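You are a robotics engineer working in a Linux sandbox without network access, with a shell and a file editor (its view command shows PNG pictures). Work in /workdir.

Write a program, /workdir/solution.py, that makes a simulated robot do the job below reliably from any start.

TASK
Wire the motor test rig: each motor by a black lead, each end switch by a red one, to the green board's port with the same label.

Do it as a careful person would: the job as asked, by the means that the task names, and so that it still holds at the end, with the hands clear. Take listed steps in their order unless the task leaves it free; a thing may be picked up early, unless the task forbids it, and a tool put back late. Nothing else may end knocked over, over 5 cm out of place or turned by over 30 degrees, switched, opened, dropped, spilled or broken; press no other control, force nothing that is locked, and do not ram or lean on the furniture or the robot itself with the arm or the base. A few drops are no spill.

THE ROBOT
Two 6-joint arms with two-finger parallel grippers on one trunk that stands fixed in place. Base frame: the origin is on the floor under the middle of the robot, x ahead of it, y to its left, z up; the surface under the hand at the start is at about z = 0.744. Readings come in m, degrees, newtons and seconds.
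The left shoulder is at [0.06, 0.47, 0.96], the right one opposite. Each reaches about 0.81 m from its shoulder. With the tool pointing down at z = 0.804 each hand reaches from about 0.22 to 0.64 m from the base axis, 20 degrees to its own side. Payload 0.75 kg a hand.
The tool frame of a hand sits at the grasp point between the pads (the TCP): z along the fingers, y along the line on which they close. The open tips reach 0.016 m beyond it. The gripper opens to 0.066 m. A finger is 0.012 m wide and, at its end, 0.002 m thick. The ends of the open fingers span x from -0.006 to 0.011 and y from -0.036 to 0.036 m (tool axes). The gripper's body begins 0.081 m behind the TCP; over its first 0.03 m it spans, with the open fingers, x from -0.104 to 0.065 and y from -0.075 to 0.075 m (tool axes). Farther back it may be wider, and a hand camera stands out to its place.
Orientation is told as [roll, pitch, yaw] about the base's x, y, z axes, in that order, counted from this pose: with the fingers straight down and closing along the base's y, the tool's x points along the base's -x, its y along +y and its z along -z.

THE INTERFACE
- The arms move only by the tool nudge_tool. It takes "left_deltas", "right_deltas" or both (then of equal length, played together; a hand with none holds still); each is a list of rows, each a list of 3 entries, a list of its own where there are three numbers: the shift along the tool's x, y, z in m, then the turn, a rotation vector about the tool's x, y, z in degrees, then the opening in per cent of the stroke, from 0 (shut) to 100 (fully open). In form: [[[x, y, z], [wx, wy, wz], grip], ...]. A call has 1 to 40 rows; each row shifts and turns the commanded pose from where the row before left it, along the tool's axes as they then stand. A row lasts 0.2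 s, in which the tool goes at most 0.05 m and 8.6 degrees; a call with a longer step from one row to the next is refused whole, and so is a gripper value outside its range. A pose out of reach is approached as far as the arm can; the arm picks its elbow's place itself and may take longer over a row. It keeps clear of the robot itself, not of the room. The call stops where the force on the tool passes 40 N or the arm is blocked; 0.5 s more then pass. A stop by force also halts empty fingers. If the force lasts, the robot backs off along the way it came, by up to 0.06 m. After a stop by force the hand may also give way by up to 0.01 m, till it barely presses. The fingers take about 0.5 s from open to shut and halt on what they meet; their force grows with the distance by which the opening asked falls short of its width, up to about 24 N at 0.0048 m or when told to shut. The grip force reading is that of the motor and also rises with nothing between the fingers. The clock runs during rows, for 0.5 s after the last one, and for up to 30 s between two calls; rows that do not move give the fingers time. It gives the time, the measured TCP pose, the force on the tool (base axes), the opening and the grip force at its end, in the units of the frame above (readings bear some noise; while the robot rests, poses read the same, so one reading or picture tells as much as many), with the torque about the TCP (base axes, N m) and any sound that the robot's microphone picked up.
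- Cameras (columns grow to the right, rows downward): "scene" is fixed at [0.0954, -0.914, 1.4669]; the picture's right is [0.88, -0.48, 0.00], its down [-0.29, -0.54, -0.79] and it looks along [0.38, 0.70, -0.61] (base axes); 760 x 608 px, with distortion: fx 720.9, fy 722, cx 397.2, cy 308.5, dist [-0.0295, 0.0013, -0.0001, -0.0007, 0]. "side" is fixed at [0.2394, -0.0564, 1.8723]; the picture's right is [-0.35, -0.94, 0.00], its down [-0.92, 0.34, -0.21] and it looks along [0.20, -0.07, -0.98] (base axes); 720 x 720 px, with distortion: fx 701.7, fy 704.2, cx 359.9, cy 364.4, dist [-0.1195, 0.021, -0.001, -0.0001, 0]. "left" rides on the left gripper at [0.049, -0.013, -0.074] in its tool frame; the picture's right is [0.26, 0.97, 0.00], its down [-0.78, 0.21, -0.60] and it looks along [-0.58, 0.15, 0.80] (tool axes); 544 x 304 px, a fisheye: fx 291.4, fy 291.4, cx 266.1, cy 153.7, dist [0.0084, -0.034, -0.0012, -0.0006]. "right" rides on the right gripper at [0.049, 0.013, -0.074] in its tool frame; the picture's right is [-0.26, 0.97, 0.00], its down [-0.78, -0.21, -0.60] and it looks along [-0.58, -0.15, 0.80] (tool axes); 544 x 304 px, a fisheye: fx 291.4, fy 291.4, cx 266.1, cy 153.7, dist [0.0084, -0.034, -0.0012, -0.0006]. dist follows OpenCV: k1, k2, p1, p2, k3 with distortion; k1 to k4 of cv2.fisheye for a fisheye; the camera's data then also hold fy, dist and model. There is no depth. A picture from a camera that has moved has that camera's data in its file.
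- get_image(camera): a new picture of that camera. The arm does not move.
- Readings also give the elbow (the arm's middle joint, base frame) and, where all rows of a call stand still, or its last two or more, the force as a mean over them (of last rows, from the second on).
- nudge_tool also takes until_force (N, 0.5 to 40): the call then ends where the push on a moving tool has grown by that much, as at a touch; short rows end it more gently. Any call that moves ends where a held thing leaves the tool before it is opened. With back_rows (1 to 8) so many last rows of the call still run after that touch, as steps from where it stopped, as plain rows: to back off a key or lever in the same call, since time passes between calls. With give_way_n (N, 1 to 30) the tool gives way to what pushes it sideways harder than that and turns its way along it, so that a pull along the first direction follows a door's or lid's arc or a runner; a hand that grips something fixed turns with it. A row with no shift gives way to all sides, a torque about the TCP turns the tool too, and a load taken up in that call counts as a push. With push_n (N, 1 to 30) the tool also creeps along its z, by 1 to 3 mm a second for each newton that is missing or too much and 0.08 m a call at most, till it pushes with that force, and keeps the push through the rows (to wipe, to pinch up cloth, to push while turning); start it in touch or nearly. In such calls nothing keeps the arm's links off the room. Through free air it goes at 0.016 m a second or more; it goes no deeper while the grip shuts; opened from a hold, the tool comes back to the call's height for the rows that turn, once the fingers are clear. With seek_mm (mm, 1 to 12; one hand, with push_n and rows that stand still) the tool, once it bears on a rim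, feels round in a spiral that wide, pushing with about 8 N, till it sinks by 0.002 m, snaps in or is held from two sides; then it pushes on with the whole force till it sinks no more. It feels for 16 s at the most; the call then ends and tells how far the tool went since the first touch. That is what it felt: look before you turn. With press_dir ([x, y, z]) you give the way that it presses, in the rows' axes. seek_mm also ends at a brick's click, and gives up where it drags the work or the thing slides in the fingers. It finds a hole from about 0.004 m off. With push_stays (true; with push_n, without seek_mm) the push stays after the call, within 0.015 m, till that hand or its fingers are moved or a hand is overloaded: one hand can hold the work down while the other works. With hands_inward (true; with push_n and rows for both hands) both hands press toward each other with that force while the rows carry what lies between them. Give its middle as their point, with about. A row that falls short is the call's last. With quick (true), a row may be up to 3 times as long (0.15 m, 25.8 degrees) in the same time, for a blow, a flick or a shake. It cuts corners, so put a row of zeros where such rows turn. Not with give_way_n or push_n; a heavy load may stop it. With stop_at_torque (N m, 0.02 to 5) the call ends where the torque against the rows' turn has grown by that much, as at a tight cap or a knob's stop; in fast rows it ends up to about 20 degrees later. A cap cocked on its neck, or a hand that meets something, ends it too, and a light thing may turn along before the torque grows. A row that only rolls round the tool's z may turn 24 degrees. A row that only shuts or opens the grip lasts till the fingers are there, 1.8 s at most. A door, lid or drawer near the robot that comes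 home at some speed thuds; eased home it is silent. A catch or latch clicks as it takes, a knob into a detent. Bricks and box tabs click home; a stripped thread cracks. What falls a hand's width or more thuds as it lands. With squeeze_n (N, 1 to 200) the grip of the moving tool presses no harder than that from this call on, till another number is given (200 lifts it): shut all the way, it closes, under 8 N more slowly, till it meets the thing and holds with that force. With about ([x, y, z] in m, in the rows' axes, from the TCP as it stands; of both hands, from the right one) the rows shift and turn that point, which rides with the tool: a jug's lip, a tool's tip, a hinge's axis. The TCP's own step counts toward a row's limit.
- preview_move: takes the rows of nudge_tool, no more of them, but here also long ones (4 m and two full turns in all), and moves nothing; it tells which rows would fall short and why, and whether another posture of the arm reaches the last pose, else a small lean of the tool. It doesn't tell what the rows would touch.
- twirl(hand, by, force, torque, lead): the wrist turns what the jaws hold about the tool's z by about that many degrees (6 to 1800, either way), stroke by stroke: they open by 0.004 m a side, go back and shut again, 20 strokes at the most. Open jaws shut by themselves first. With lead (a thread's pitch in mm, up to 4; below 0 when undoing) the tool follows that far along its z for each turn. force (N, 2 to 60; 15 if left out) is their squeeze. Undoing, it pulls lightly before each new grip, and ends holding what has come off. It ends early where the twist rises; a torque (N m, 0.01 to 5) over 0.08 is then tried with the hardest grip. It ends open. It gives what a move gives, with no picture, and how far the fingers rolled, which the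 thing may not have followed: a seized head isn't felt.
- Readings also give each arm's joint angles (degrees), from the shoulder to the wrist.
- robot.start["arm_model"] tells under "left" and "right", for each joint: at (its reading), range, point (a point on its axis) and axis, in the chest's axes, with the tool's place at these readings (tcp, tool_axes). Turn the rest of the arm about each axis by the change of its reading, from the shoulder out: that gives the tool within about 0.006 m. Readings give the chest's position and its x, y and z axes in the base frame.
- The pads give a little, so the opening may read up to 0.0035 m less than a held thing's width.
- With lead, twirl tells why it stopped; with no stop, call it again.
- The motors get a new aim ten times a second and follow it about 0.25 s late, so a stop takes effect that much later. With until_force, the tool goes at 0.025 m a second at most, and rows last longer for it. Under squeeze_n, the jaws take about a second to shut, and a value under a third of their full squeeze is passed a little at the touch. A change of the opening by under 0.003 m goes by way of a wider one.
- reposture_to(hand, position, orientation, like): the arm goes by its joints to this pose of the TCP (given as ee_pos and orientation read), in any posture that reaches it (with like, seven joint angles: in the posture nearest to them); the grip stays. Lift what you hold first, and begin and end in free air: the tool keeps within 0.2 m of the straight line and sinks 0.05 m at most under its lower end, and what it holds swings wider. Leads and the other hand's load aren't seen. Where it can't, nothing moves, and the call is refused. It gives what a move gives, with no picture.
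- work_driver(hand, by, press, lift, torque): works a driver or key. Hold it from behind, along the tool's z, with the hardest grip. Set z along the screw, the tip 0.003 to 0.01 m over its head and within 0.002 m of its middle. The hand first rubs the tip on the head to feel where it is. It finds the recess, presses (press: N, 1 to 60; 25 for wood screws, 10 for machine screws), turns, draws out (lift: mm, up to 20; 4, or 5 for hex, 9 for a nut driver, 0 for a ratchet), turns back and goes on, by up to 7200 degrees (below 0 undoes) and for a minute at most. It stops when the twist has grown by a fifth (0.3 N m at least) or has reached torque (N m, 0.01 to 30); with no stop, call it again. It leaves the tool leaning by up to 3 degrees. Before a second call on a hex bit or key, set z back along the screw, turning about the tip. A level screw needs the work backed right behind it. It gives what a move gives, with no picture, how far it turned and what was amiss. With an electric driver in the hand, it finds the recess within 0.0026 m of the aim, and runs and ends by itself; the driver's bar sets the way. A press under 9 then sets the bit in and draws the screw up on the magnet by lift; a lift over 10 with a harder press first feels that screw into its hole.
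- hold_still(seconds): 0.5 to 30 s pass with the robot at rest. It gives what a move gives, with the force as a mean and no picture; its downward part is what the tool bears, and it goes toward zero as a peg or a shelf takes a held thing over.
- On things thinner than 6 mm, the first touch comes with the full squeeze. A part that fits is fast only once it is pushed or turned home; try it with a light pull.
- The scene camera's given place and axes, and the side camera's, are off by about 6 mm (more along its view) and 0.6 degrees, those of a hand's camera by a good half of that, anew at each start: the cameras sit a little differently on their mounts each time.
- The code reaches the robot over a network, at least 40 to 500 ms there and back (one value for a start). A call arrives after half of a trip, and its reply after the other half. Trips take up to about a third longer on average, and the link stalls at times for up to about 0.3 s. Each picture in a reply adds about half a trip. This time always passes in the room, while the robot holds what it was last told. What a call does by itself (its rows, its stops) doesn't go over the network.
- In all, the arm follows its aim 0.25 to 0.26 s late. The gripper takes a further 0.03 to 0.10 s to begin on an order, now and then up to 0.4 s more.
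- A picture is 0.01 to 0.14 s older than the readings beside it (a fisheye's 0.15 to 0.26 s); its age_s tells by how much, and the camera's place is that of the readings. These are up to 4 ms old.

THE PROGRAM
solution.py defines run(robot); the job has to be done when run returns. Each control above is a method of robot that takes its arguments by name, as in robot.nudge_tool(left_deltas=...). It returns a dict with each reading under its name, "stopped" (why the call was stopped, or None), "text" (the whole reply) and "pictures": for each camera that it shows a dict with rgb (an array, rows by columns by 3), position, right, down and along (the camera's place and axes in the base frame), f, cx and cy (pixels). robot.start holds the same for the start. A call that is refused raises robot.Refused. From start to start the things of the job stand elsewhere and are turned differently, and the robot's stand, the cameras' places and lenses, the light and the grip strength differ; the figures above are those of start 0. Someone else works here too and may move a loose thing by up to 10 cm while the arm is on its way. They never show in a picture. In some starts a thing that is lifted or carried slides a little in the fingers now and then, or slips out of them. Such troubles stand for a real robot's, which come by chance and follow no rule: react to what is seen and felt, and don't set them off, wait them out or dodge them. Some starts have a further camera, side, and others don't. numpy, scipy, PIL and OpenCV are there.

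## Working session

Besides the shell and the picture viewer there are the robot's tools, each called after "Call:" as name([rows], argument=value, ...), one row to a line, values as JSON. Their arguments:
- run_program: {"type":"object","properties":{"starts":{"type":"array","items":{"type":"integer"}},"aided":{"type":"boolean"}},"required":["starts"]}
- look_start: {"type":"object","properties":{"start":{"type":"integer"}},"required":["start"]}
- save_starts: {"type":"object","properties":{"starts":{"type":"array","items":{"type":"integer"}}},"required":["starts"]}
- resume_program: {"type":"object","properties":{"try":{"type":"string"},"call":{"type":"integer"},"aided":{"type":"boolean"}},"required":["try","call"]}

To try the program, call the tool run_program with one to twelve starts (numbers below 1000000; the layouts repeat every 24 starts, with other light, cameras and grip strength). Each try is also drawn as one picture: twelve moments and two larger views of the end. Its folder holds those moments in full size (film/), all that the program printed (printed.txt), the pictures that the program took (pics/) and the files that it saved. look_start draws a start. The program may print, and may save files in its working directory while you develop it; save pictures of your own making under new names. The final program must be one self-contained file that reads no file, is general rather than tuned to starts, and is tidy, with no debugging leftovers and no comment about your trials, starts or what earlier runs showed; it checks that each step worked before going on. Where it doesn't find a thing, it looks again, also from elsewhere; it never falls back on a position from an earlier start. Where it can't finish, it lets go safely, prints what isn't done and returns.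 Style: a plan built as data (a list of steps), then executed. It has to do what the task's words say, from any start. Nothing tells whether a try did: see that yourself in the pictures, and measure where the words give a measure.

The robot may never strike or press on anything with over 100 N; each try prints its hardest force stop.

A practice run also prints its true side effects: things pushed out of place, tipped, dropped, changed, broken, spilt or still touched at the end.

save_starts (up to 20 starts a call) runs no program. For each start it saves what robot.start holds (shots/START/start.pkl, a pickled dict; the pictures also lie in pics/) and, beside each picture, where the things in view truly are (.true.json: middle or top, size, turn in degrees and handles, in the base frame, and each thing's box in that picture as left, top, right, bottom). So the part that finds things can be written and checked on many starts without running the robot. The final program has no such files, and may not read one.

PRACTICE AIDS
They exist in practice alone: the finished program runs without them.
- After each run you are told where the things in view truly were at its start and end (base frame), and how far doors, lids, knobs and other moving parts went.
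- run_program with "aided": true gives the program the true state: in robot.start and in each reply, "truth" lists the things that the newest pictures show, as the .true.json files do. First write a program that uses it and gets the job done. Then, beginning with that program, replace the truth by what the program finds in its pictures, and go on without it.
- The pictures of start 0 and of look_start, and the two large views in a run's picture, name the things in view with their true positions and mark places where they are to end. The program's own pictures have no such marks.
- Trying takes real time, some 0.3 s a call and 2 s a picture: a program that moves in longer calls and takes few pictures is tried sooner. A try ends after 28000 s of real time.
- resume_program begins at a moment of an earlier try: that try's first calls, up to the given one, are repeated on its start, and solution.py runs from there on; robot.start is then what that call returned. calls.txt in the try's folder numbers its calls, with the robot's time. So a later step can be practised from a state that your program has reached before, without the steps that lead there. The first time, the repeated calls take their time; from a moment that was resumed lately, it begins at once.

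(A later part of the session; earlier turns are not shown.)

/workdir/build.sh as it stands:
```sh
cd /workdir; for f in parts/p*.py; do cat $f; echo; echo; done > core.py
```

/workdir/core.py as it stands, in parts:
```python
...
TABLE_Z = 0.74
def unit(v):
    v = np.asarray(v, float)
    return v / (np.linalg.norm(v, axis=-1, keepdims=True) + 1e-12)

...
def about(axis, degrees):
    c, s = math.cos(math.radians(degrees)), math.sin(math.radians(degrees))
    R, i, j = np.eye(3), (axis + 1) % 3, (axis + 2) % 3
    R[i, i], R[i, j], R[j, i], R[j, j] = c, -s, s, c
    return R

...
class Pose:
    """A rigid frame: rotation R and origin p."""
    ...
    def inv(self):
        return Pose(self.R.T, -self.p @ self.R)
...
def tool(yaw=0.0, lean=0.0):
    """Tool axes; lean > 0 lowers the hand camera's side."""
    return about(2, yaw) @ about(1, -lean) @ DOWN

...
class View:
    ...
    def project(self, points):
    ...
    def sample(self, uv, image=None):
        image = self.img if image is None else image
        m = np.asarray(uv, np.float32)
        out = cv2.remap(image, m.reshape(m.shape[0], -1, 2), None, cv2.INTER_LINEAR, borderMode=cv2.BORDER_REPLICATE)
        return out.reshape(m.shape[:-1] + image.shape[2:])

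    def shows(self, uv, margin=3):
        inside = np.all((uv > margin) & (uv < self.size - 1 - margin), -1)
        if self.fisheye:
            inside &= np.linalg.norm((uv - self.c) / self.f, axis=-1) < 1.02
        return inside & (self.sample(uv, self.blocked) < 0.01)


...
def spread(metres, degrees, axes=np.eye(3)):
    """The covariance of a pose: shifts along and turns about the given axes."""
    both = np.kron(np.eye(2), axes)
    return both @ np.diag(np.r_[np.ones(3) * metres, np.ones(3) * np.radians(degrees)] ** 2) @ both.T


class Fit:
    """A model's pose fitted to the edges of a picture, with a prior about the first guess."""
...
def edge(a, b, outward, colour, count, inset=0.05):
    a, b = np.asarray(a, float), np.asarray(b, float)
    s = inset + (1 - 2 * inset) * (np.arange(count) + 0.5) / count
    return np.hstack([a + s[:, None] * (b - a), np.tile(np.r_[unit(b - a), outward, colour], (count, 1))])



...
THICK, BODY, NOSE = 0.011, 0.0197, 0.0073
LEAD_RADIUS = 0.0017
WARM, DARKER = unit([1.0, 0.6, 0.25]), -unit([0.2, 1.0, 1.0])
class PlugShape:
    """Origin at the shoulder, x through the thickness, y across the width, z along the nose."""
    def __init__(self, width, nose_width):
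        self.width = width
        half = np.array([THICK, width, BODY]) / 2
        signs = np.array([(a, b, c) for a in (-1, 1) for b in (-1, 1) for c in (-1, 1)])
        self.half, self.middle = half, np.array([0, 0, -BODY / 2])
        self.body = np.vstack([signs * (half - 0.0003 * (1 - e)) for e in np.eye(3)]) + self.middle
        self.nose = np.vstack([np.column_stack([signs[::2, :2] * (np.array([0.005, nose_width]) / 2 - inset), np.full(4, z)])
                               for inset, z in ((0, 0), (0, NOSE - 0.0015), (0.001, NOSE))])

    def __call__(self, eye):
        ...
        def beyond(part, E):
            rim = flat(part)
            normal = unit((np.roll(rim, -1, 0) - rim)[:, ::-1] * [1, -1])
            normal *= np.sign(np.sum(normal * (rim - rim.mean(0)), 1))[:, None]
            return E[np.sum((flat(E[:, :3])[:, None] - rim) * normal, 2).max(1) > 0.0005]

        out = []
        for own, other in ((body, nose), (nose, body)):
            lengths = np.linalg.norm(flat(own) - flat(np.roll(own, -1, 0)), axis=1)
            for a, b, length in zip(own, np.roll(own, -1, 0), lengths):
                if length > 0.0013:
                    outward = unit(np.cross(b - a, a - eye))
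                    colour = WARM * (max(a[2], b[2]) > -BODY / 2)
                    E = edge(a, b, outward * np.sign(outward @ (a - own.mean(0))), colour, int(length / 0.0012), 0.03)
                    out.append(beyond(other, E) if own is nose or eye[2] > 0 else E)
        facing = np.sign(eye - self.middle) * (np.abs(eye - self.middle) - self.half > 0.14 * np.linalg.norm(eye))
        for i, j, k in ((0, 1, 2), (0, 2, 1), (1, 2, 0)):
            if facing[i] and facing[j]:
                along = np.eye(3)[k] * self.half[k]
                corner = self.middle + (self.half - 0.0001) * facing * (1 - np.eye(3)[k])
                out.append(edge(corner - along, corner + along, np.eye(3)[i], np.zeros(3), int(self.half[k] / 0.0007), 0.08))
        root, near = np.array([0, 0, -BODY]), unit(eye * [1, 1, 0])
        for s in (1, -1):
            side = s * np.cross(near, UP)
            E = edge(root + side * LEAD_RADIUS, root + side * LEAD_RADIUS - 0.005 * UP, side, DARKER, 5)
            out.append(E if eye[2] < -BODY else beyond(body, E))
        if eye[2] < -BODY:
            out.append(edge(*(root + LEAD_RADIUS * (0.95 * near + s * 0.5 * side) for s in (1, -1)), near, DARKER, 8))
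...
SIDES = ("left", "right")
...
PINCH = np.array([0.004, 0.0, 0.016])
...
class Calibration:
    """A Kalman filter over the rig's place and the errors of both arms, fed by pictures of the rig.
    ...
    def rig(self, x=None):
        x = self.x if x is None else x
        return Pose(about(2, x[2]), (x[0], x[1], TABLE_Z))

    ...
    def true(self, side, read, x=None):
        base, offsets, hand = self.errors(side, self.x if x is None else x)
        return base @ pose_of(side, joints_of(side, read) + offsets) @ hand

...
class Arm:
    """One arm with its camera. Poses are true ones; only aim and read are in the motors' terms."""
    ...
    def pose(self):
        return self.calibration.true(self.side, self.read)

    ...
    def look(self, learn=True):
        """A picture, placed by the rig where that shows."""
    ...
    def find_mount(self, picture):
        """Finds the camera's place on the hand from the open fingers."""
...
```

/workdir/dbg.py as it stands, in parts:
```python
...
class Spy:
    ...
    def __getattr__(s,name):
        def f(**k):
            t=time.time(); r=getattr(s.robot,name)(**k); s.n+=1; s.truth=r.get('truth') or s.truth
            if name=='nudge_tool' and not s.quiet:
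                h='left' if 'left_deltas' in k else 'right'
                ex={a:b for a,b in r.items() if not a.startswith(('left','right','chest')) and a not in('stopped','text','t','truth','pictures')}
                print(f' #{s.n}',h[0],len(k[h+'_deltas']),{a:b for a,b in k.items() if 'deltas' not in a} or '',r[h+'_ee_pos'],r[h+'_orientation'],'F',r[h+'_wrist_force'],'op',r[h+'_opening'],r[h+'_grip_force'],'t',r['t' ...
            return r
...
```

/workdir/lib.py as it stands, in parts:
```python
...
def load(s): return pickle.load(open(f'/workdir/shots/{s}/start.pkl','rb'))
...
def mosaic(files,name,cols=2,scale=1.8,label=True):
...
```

View /workdir/v/m.png

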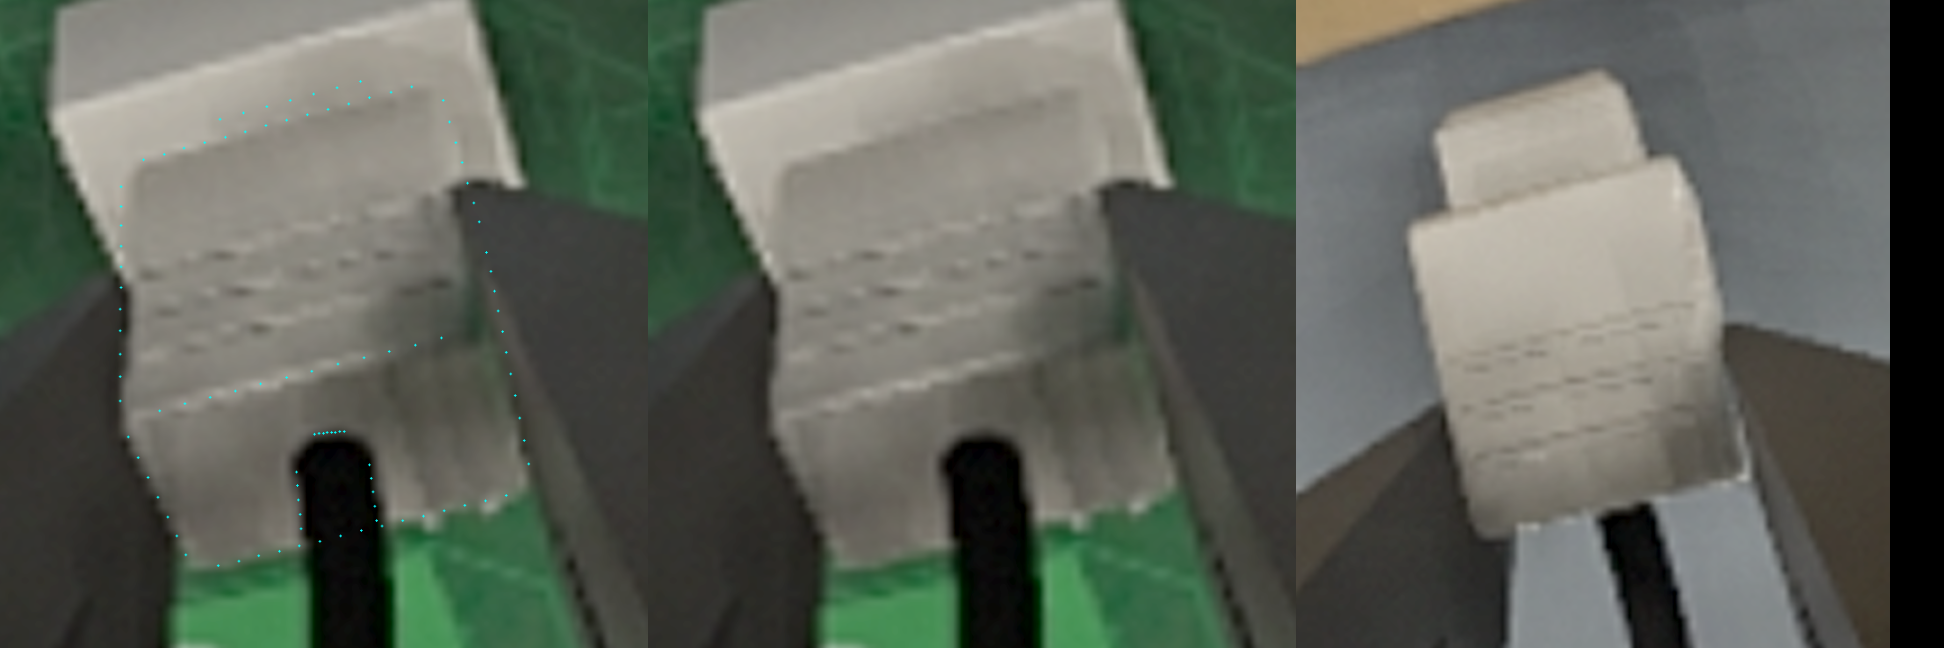

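```bash
cd /workdir; python - <<'E'
s=open('parts/p2_models.py').read()
s=s.replace("self.body = np.vstack([signs * (half - 0.0003 * (1 - e)) for e in np.eye(3)]) + self.middle","self.body = signs * (half - ROUND) + self.middle")
s=s.replace('''                    outward = unit(np.cross(b - a, a - eye))
                    colour = WARM * (max(a[2], b[2]) > -BODY / 2)
                    E = edge(a, b, outward * np.sign(outward @ (a - own.mean(0))), colour, int(length / 0.0012), 0.03)
''','''                    outward = unit(np.cross(b - a, a - eye))
                    outward *= np.sign(outward @ (a - own.mean(0)))
                    colour, rim = WARM * (max(a[2], b[2]) > -BODY / 2), outward * ROUND * (own is body)
                    E = edge(a + rim, b + rim, outward, colour, int(length / 0.0012), 0.0)
''').replace(".max(1) > 0.0005]",".max(1) > 0.0004 + ROUND]").replace("(self.half - 0.0001) * facing","(self.half - 0.3 * ROUND) * facing")
s=s.replace("LEAD_RADIUS = 0.0017","LEAD_RADIUS, ROUND = 0.0017, 0.0008")
open('parts/p2_models.py','w').write(s)
E
sh build.sh; cat > t1.py <<'E'
from dbg import *
import core
L=pickle.load(open('runs/013_start0/log.pkl','rb'))
L=[(x,-1 if i>=7 else 1) for i,x in enumerate(L) if i in(0,1,4,5,6,7,8,10)]+[(x,1) for x in pickle.load(open('runs/012_start0/log.pkl','rb'))[::3]]+[(x,1) for x in pickle.load(open('runs/014_start0/log.pkl','rb'))[:4]]
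for r,w,body,nose in [(0.4,17,19.7,7.3),(0.8,17,19.7,7.3),(1.3,17,19.7,7.3),(0.8,16.5,19.7,7.3),(0.8,16.5,20,7),(0.8,16.5,19.3,7.7),(1.2,16.5,20,7),(0.8,16,20,7)]:
    core.ROUND=r/1000; core.BODY=body/1000; core.NOSE=nose/1000; S=PlugShape(w/1000,0.012); out=[]; sh=[]; be=[]
    for (t,v,tr),sg in L:
        v.blocked*=0
        lean=np.degrees(np.arcsin(v.tool.R[0,2])); beta=lean+tr['tilt']*sg
        c=np.array(tr['centre'])+[0.0019,-0.0028,0]; ct=v.tool.inv(c); ct[1]=-0.0004; R=about(1,beta); off=[0,0,core.NOSE-0.0135]
        P=v.tool@Pose(R,ct-R@off)
        f=Fit(v,S,P,spread([0.003,0.0005,0.003],[1.5,6,1.5],v.tool.R),(4,3,3,2,2,2),v.tool(PINCH))
        out.append((f.pose(off)-c)@unit(c-v.pose.p)*1000); sh.append(f.share); h=v.tool.inv@f.pose; be.append(np.degrees(np.arctan2(h.R[0,2],h.R[2,2]))-beta)
    print(r,w,body,nose,np.array(out),f'share {np.mean(sh):.3f} beta {np.mean(be):.1f} {np.std(be):.1f}')
E
python t1.py
```

```text
0.4 17 19.7 7.3 [ 1.3  1.   1.3  1.2  1.8  2.9  2.1  0.9  0.2 -0.   1.   0.4  1.5  2.4  1.1] share 0.730 beta -0.1 1.5
0.8 17 19.7 7.3 [ 0.8  0.6  0.5  0.3  0.8  1.7  1.  -0.3 -0.1 -0.2  0.8 -0.5  0.5  1.7  0.2] share 0.727 beta -0.3 1.3
1.3 17 19.7 7.3 [ 0.2  0.2 -0.4 -0.9 -0.5 -0.1 -0.7  0.  -1.1 -0.9  0.2 -2.1 -0.6  0.7 -0.6] share 0.710 beta -0.6 1.2
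0.8 16.5 19.7 7.3 [-0.  -0.6 -0.3 -0.4 -0.   1.   0.2 -0.1 -2.1 -1.5 -0.  -1.4 -1.4  0.3 -0.9] share 0.698 beta -0.7 1.8
0.8 16.5 20 7 [-0.5 -0.9  0.   0.1  0.3  1.5  0.2  0.3 -3.  -0.7  0.4 -1.3 -1.2  0.2 -1. ] share 0.681 beta -0.5 2.2
0.8 16.5 19.3 7.7 [-0.5 -0.9 -1.4 -1.3 -0.7  0.5 -0.1 -0.9 -2.8 -1.3 -0.7 -1.3 -1.2  0.9 -1. ] share 0.699 beta -1.1 2.2
1.2 16.5 20 7 [-0.7 -1.2 -0.3 -0.8 -0.7  0.2 -0.9 -1.1 -3.3 -0.8  0.1 -2.6 -1.9  0.4 -1.5] share 0.673 beta -0.7 1.6
0.8 16 20 7 [-2.4 -2.7 -0.3 -1.  -0.9  0.3 -1.  -0.1 -3.3 -3.1 -0.7 -1.2  1.  -1.4 -0.4] share 0.590 beta -1.2 2.1
```

```bash
cd /workdir; sed -i 's/LEAD_RADIUS, ROUND = 0.0017, 0.0008/LEAD_RADIUS, ROUND = 0.0018, 0.001/' parts/p2_models.py; sh build.sh; cat > t1.py <<'E'
from dbg import *
from lib import *
ims=[]
ys,xs=np.meshgrid(np.arange(0.6,-0.75,-0.0021),np.arange(0.76,0.2,-0.0021))
for s in range(24):
    S=load(s)['pictures']; v=View(S['side'] if 'side' in S and s%2==0 else S['scene'])
    im=v.sample(v.project(np.stack([xs,ys,np.full_like(xs,0.743)],-1)),v.rgb); im=np.ascontiguousarray(im); cv2.putText(im,str(s),(4,18),0,0.6,(255,255,0),2); ims.append(im)
mosaic(ims,'m',cols=3,scale=1.0)
E
python t1.py
```

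```text
(no output)
```

View /workdir/v/m.png

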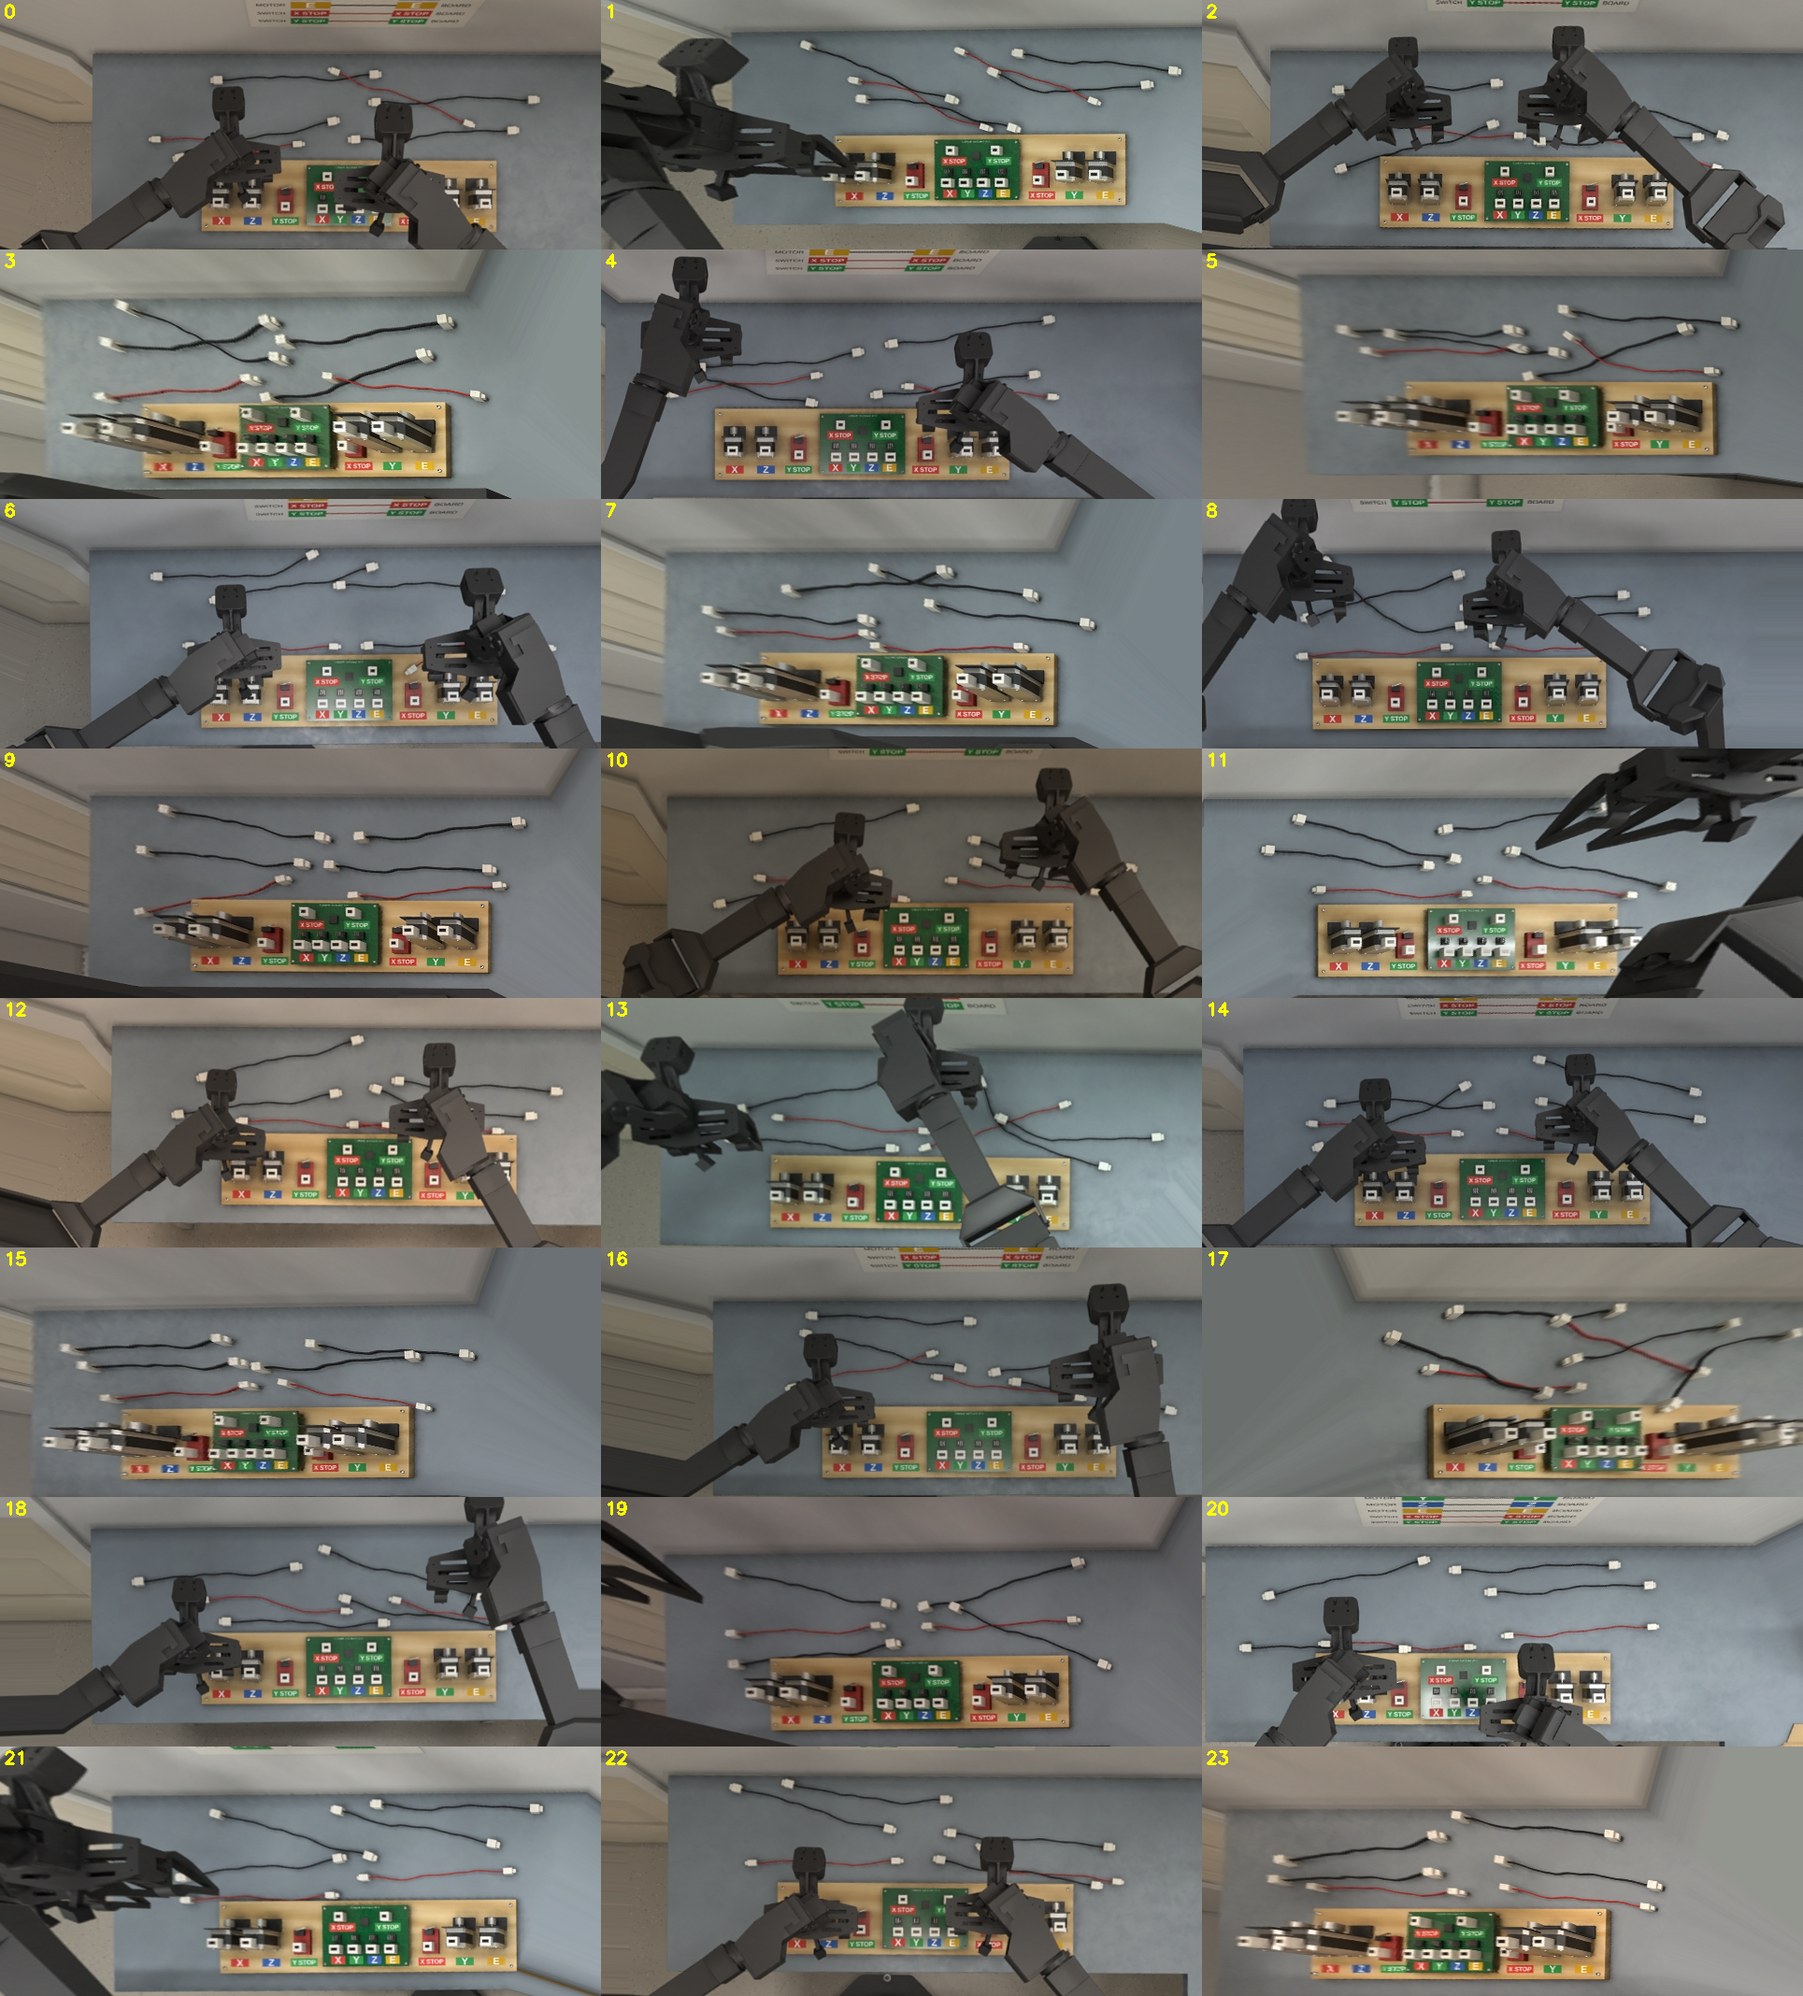

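```bash
cd /workdir; cat > t1.py <<'E'
from dbg import *
from lib import *
zs=set()
for s in range(24):
    S=load(s)['pictures']
    T=json.load(open(f'shots/{s}/pics/000_scene.true.json')); T=T if isinstance(T,list) else T.get('things',T)
    P=np.array([t['centre'] for t in T if 'plug' in t['name']]); 
    V={k:View(p) for k,p in S.items()}; res=[]
    for a,b in (('scene','side'),('scene','right'),('side','right'),('side','left')):
        if a not in V or b not in V: continue
        best=[]
        for X in np.arange(0.6,0.85,0.004):
            y,z=np.meshgrid(np.arange(-0.5,0.3,0.003),np.arange(0.77,1.15,0.003)); Q=np.stack([np.full_like(y,X),y,z],-1)
            I=[];M=True
            for k in (a,b):
                u=V[k].project(Q); im=V[k].sample(u); M=M&V[k].shows(u)&(cv2.erode(im.max(-1),np.ones((9,9)))>70); c=(im[...,0]-im[...,2])/(im.sum(-1)+30); I.append(c-cv2.GaussianBlur(c,(0,0),12))
            best.append(((I[0]*I[1]*M).sum()/np.sqrt((I[0]**2*M).sum()*(I[1]**2*M).sum()+1e-9),X))
        c,X=max(best)
        if c>0.5: res.append(f'{X:.3f}')
    print(s,'wall',res,'plug x max %.3f zmin %.3f'%(P[:,0].max(),P[:,2].min()),'side' in S)
E
python t1.py
```

```text
0 wall ['0.644', '0.660', '0.648', '0.644'] plug x max 0.597 zmin 0.745 True
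1 wall ['0.684', '0.688'] plug x max 0.660 zmin 0.745 True
2 wall ['0.648', '0.644', '0.620'] plug x max 0.570 zmin 0.745 True
3 wall ['0.652', '0.664', '0.656'] plug x max 0.614 zmin 0.745 True
4 wall ['0.660', '0.644'] plug x max 0.604 zmin 0.745 True
5 wall ['0.700', '0.700', '0.704', '0.708'] plug x max 0.610 zmin 0.745 True
6 wall ['0.628', '0.652', '0.664'] plug x max 0.629 zmin 0.745 True
7 wall ['0.660', '0.696'] plug x max 0.594 zmin 0.745 True
8 wall ['0.648', '0.652', '0.640', '0.628'] plug x max 0.622 zmin 0.745 True
9 wall ['0.652', '0.652'] plug x max 0.605 zmin 0.745 True
10 wall ['0.644', '0.672'] plug x max 0.617 zmin 0.745 True
11 wall ['0.652', '0.660', '0.648'] plug x max 0.619 zmin 0.745 True
12 wall ['0.696', '0.720', '0.680'] plug x max 0.665 zmin 0.745 True
13 wall ['0.648', '0.648', '0.652'] plug x max 0.586 zmin 0.745 True
14 wall ['0.648', '0.652', '0.656'] plug x max 0.614 zmin 0.745 True
15 wall ['0.652', '0.636', '0.648'] plug x max 0.563 zmin 0.745 True
16 wall ['0.648', '0.660', '0.652', '0.652'] plug x max 0.609 zmin 0.745 True
17 wall ['0.648', '0.640'] plug x max 0.614 zmin 0.745 True
18 wall ['0.716', '0.700', '0.708'] plug x max 0.640 zmin 0.745 True
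19 wall ['0.640', '0.632', '0.640', '0.644'] plug x max 0.611 zmin 0.745 True
20 wall ['0.652', '0.656'] plug x max 0.612 zmin 0.745 True
21 wall ['0.648', '0.648'] plug x max 0.619 zmin 0.745 True
22 wall ['0.700'] plug x max 0.676 zmin 0.745 True
23 wall ['0.652', '0.648', '0.656'] plug x max 0.618 zmin 0.745 True
```

```bash
cd /workdir; python -c "
from lib import *
mosaic([f'shots/{s}/pics/000_{c}.png' for s,c in ((0,'left'),(0,'right'),(3,'right'),(10,'left'),(17,'right'),(20,'left'))],'m',cols=3,scale=1.15)"
```

```text
(no output)
```

View /workdir/v/m.png

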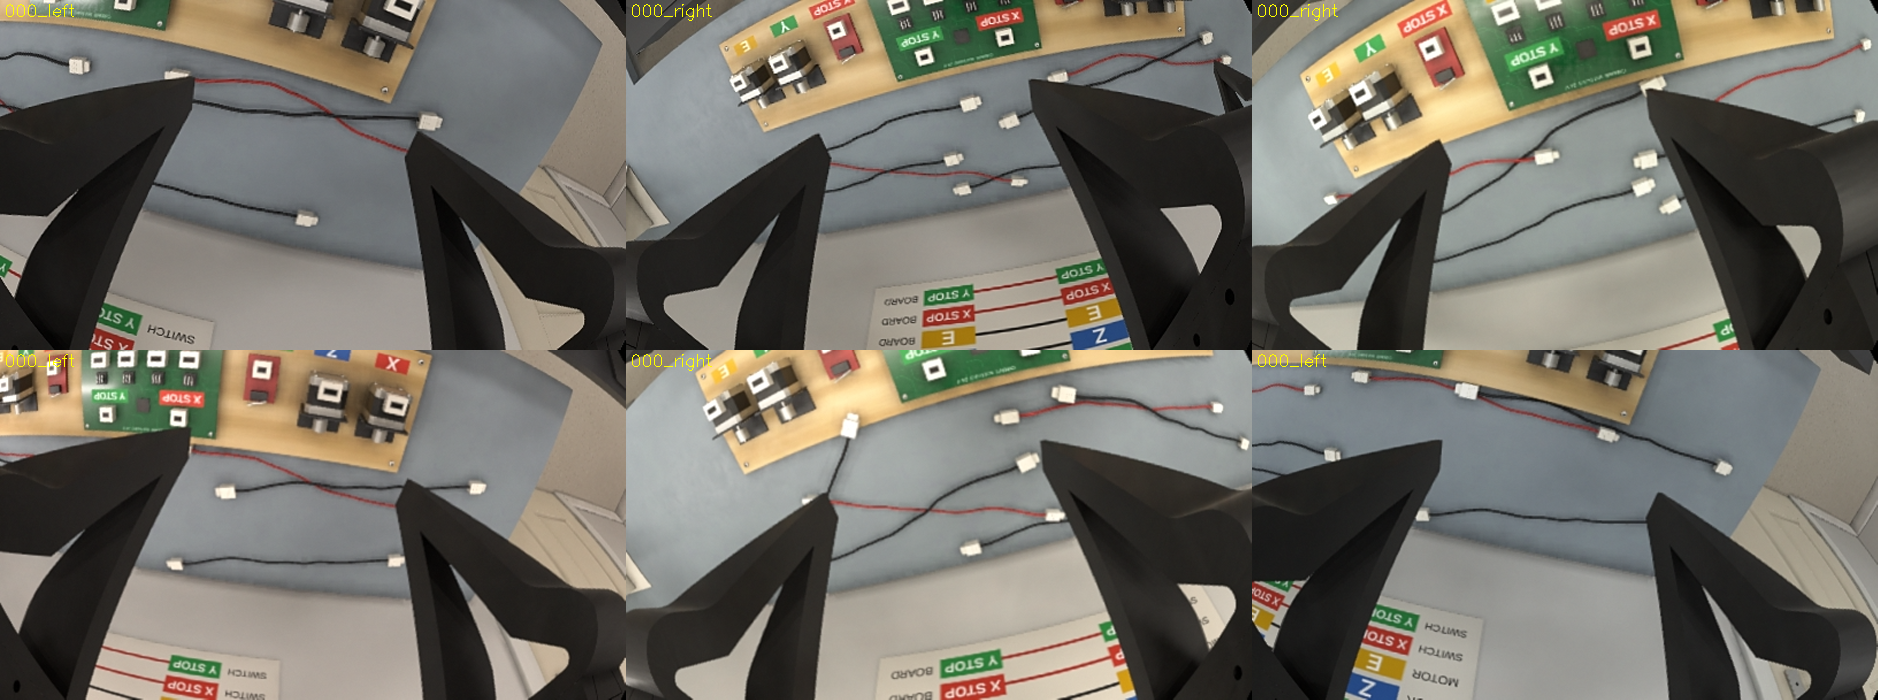

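```bash
cd /workdir; cat > parts/p4_find.py <<'E'
# ---------------------------------------------------------------- finding things
def plane_grid(x0, x1, y0, y1, z, step):
    x, y = np.meshgrid(np.arange(x0, x1, step), np.arange(y0, y1, step), indexing="ij")
    return np.stack([x, y, np.full_like(x, z)], -1)


def locate_rig(views):
    """Seeks a wooden plank with a green middle on the table; gives x, y, yaw and a score."""
    step, half = 0.004, np.array([0.2, 0.4])
    grid = plane_grid(-0.05, 0.9, -1.1, 1.1, TABLE_Z + 0.012, step)
    maps, weight = np.zeros(grid.shape[:2] + (2,), np.float32), np.ones(grid.shape[:2], np.float32)
    for view in views:
        u = view.project(grid)
        r, g, b = np.moveaxis(view.sample(u), -1, 0)
        total = r + g + b + 10
        wood = np.clip(((r - b) / total - 0.13) / 0.05, -1, 1)
        green = np.clip(((g - np.maximum(r, b)) / total - 0.05) / 0.04, -1, 1)
        seen = view.shows(u) & ((total > 170) | (green > 0.5))
        maps += np.stack([wood, green], -1) * seen[..., None]
        weight += seen
    maps /= weight[..., None]
    best = (0, 0, 0, -1)
    for yaw in np.arange(-30, 30.1, 1.5):
        x, y, _ = np.moveaxis(np.abs(plane_grid(-half[0], half[0], -half[1], half[1], 0, step) @ about(2, yaw)), -1, 0)
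        within = lambda a, b: ((x < a) & (y < b)).astype(np.float32)
        board, plank = within(0.067, 0.095), within(0.08, 0.33)
        template = np.stack([2 * plank - within(0.11, 0.36) - 2 * board, 2 * board - within(0.09, 0.125)], -1)
        scores = cv2.matchTemplate(maps, template, cv2.TM_CCORR) / np.abs(template).sum()
        i, j = np.unravel_index(scores.argmax(), scores.shape)
        if scores[i, j] > best[3]:
            best = (*(grid[i, j, :2] + half), yaw, scores[i, j])
    return best
E
sh build.sh; cat > t1.py <<'E'
from dbg import *
from lib import *
for s in range(24):
    class R: start=load(s)
    S=R.start['pictures']; t0=time.time()
    a=np.array(locate_rig([View(S['scene'])])); b=np.array(locate_rig([View(S[k]) for k in ('scene','left','right')]))
    cal=Calibration(*b[:3]); out=''
    for side in SIDES:
        arm=Arm(R,side,cal); f=arm.find_mount(S[side])
        class Rb:
            def get_image(s,camera): return {'pictures':{side:S[side]}}
        arm.robot=Rb(); v=arm.look(); out+=f' | {f.share:.2f} '+(f'{v.rig.count} {v.rig.share:.2f} st{v.rig.strain:.0f}' if v.rig else 'none')
    print(s,a*[1000,1000,1,1],b*[1000,1000,1,10],cal.x[:3]*[1000,1000,1],out,round(time.time()-t0,1))
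E
python t1.py
```

```text
0 [ 326.  -184.     0.     0.3] [ 326.  -180.     0.     3.5] [ 328.2 -186.     0.2]  | 1.00 none | 0.98 455 0.97 st2 1.9
1 [ 378.  -252.     0.     0.3] [ 382.  -252.     0.     2.4] [ 373.6 -235.4   -0.5]  | 0.99 341 0.86 st3 | 0.99 782 0.94 st11 3.3
2 [ 326.  -112.     0.     0.2] [ 326.  -112.     0.     2.5] [ 322.1 -127.9   -0.1]  | 0.99 178 0.90 st4 | 0.97 430 0.93 st1 2.3
3 [326.  -92.    0.    0.2] [ 326.  -104.     0.     2.9] [324.2 -77.3   0.2]  | 1.00 407 0.86 st7 | 0.98 470 0.96 st8 2.4
4 [330.   32.    0.    0.2] [330.  36.   0.   2.] [330.5  13.2  -0. ]  | 1.00 none | 0.97 161 0.99 st9 4.4
5 [ 378.  -236.     0.     0.3] [ 378.  -228.     0.     3.4] [ 375.2 -234.3   -0.3]  | 0.99 638 0.91 st3 | 0.95 411 0.94 st2 2.3
6 [ 322.  -164.     0.     0.2] [ 322.  -164.     0.     1.8] [ 318.6 -173.1   -0.2]  | 1.00 none | 1.00 334 0.93 st2 3.0
7 [ 330.  -104.     0.     0.2] [330.  -92.    0.    2.9] [324.6 -78.2  -0.3]  | 0.97 none | 1.00 402 0.93 st4 2.0
8 [326.   36.    0.    0.2] [326.   32.    0.    1.8] [322.1  20.9  -0.1]  | 1.00 165 0.95 st2 | 0.97 265 0.94 st3 2.2
9 [ 338.  -172.     0.     0.3] [ 338.  -172.     0.     2.8] [ 327.4 -183.3    0.5]  | 0.99 445 0.90 st2 | 0.99 331 0.95 st19 2.4
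10 [ 318.  -144.     0.     0.2] [ 318.  -136.     0.     2.1] [ 322.8 -132.9    0.5]  | 0.97 506 0.90 st3 | 0.98 none 2.1
11 [330.   12.    0.    0.2] [330.   20.    0.    2.6] [327.2  17.1   0.1]  | 1.00 none | 0.95 529 0.94 st0 1.7
12 [ 378.  -236.     0.     0.3] [ 378.  -232.     0.     2.4] [ 379.  -236.     0.9]  | 0.99 377 0.85 st1 | 0.99 202 0.98 st10 4.6
13 [ 322.  -120.    -1.5    0.2] [ 326.  -116.     0.     1.9] [ 326. -116.    0.]  | 0.99 none | 1.00 none 2.9
14 [330.  -68.    0.    0.1] [330.  -52.    0.    1.7] [327.3 -79.8  -0.6]  | 0.99 256 0.89 st9 | 0.99 161 0.99 st1 1.9
15 [322.  -12.    0.    0.2] [322.    0.    0.    2.5] [330.2  10.4  -0.4]  | 1.00 none | 1.00 182 0.99 st6 2.0
16 [ 330.  -232.    -1.5    0.2] [ 326.  -232.     0.     2.2] [ 326. -232.    0.]  | 0.99 none | 1.00 none 2.0
17 [ 322.  -232.     0.     0.2] [ 322.  -236.     0.     2.5] [ 324.4 -231.8    0.3]  | 0.98 336 0.89 st0 | 0.98 253 0.95 st1 2.3
18 [ 386.  -172.     0.     0.2] [ 386.  -176.     0.     2.3] [ 385.9 -175.6    0.1]  | 1.00 192 0.88 st2 | 1.00 none 3.0
19 [ 318.  -124.     0.     0.3] [ 318.  -124.     0.     2.9] [ 326.  -133.4    0.1]  | 0.91 235 0.84 st5 | 0.98 464 0.97 st0 4.5
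20 [334.   16.   -1.5   0.2] [334.   12.    0.    2.6] [331.1  17.3   0.1]  | 0.99 none | 0.96 595 0.95 st1 1.7
21 [ 334.  -228.     0.     0.2] [ 334.  -232.     0.     2.7] [ 327.4 -229.1   -0.2]  | 1.00 none | 0.98 357 0.94 st1 1.8
22 [ 374.  -144.     0.     0.3] [ 374.  -128.     0.     3.5] [ 373.2 -129.7   -0.2]  | 1.00 372 0.88 st0 | 1.00 400 0.93 st1 1.7
23 [318.    0.    0.    0.3] [318.    8.    0.    3.3] [327.   17.5  -0.1]  | 0.98 none | 0.97 258 0.95 st2 1.5
```

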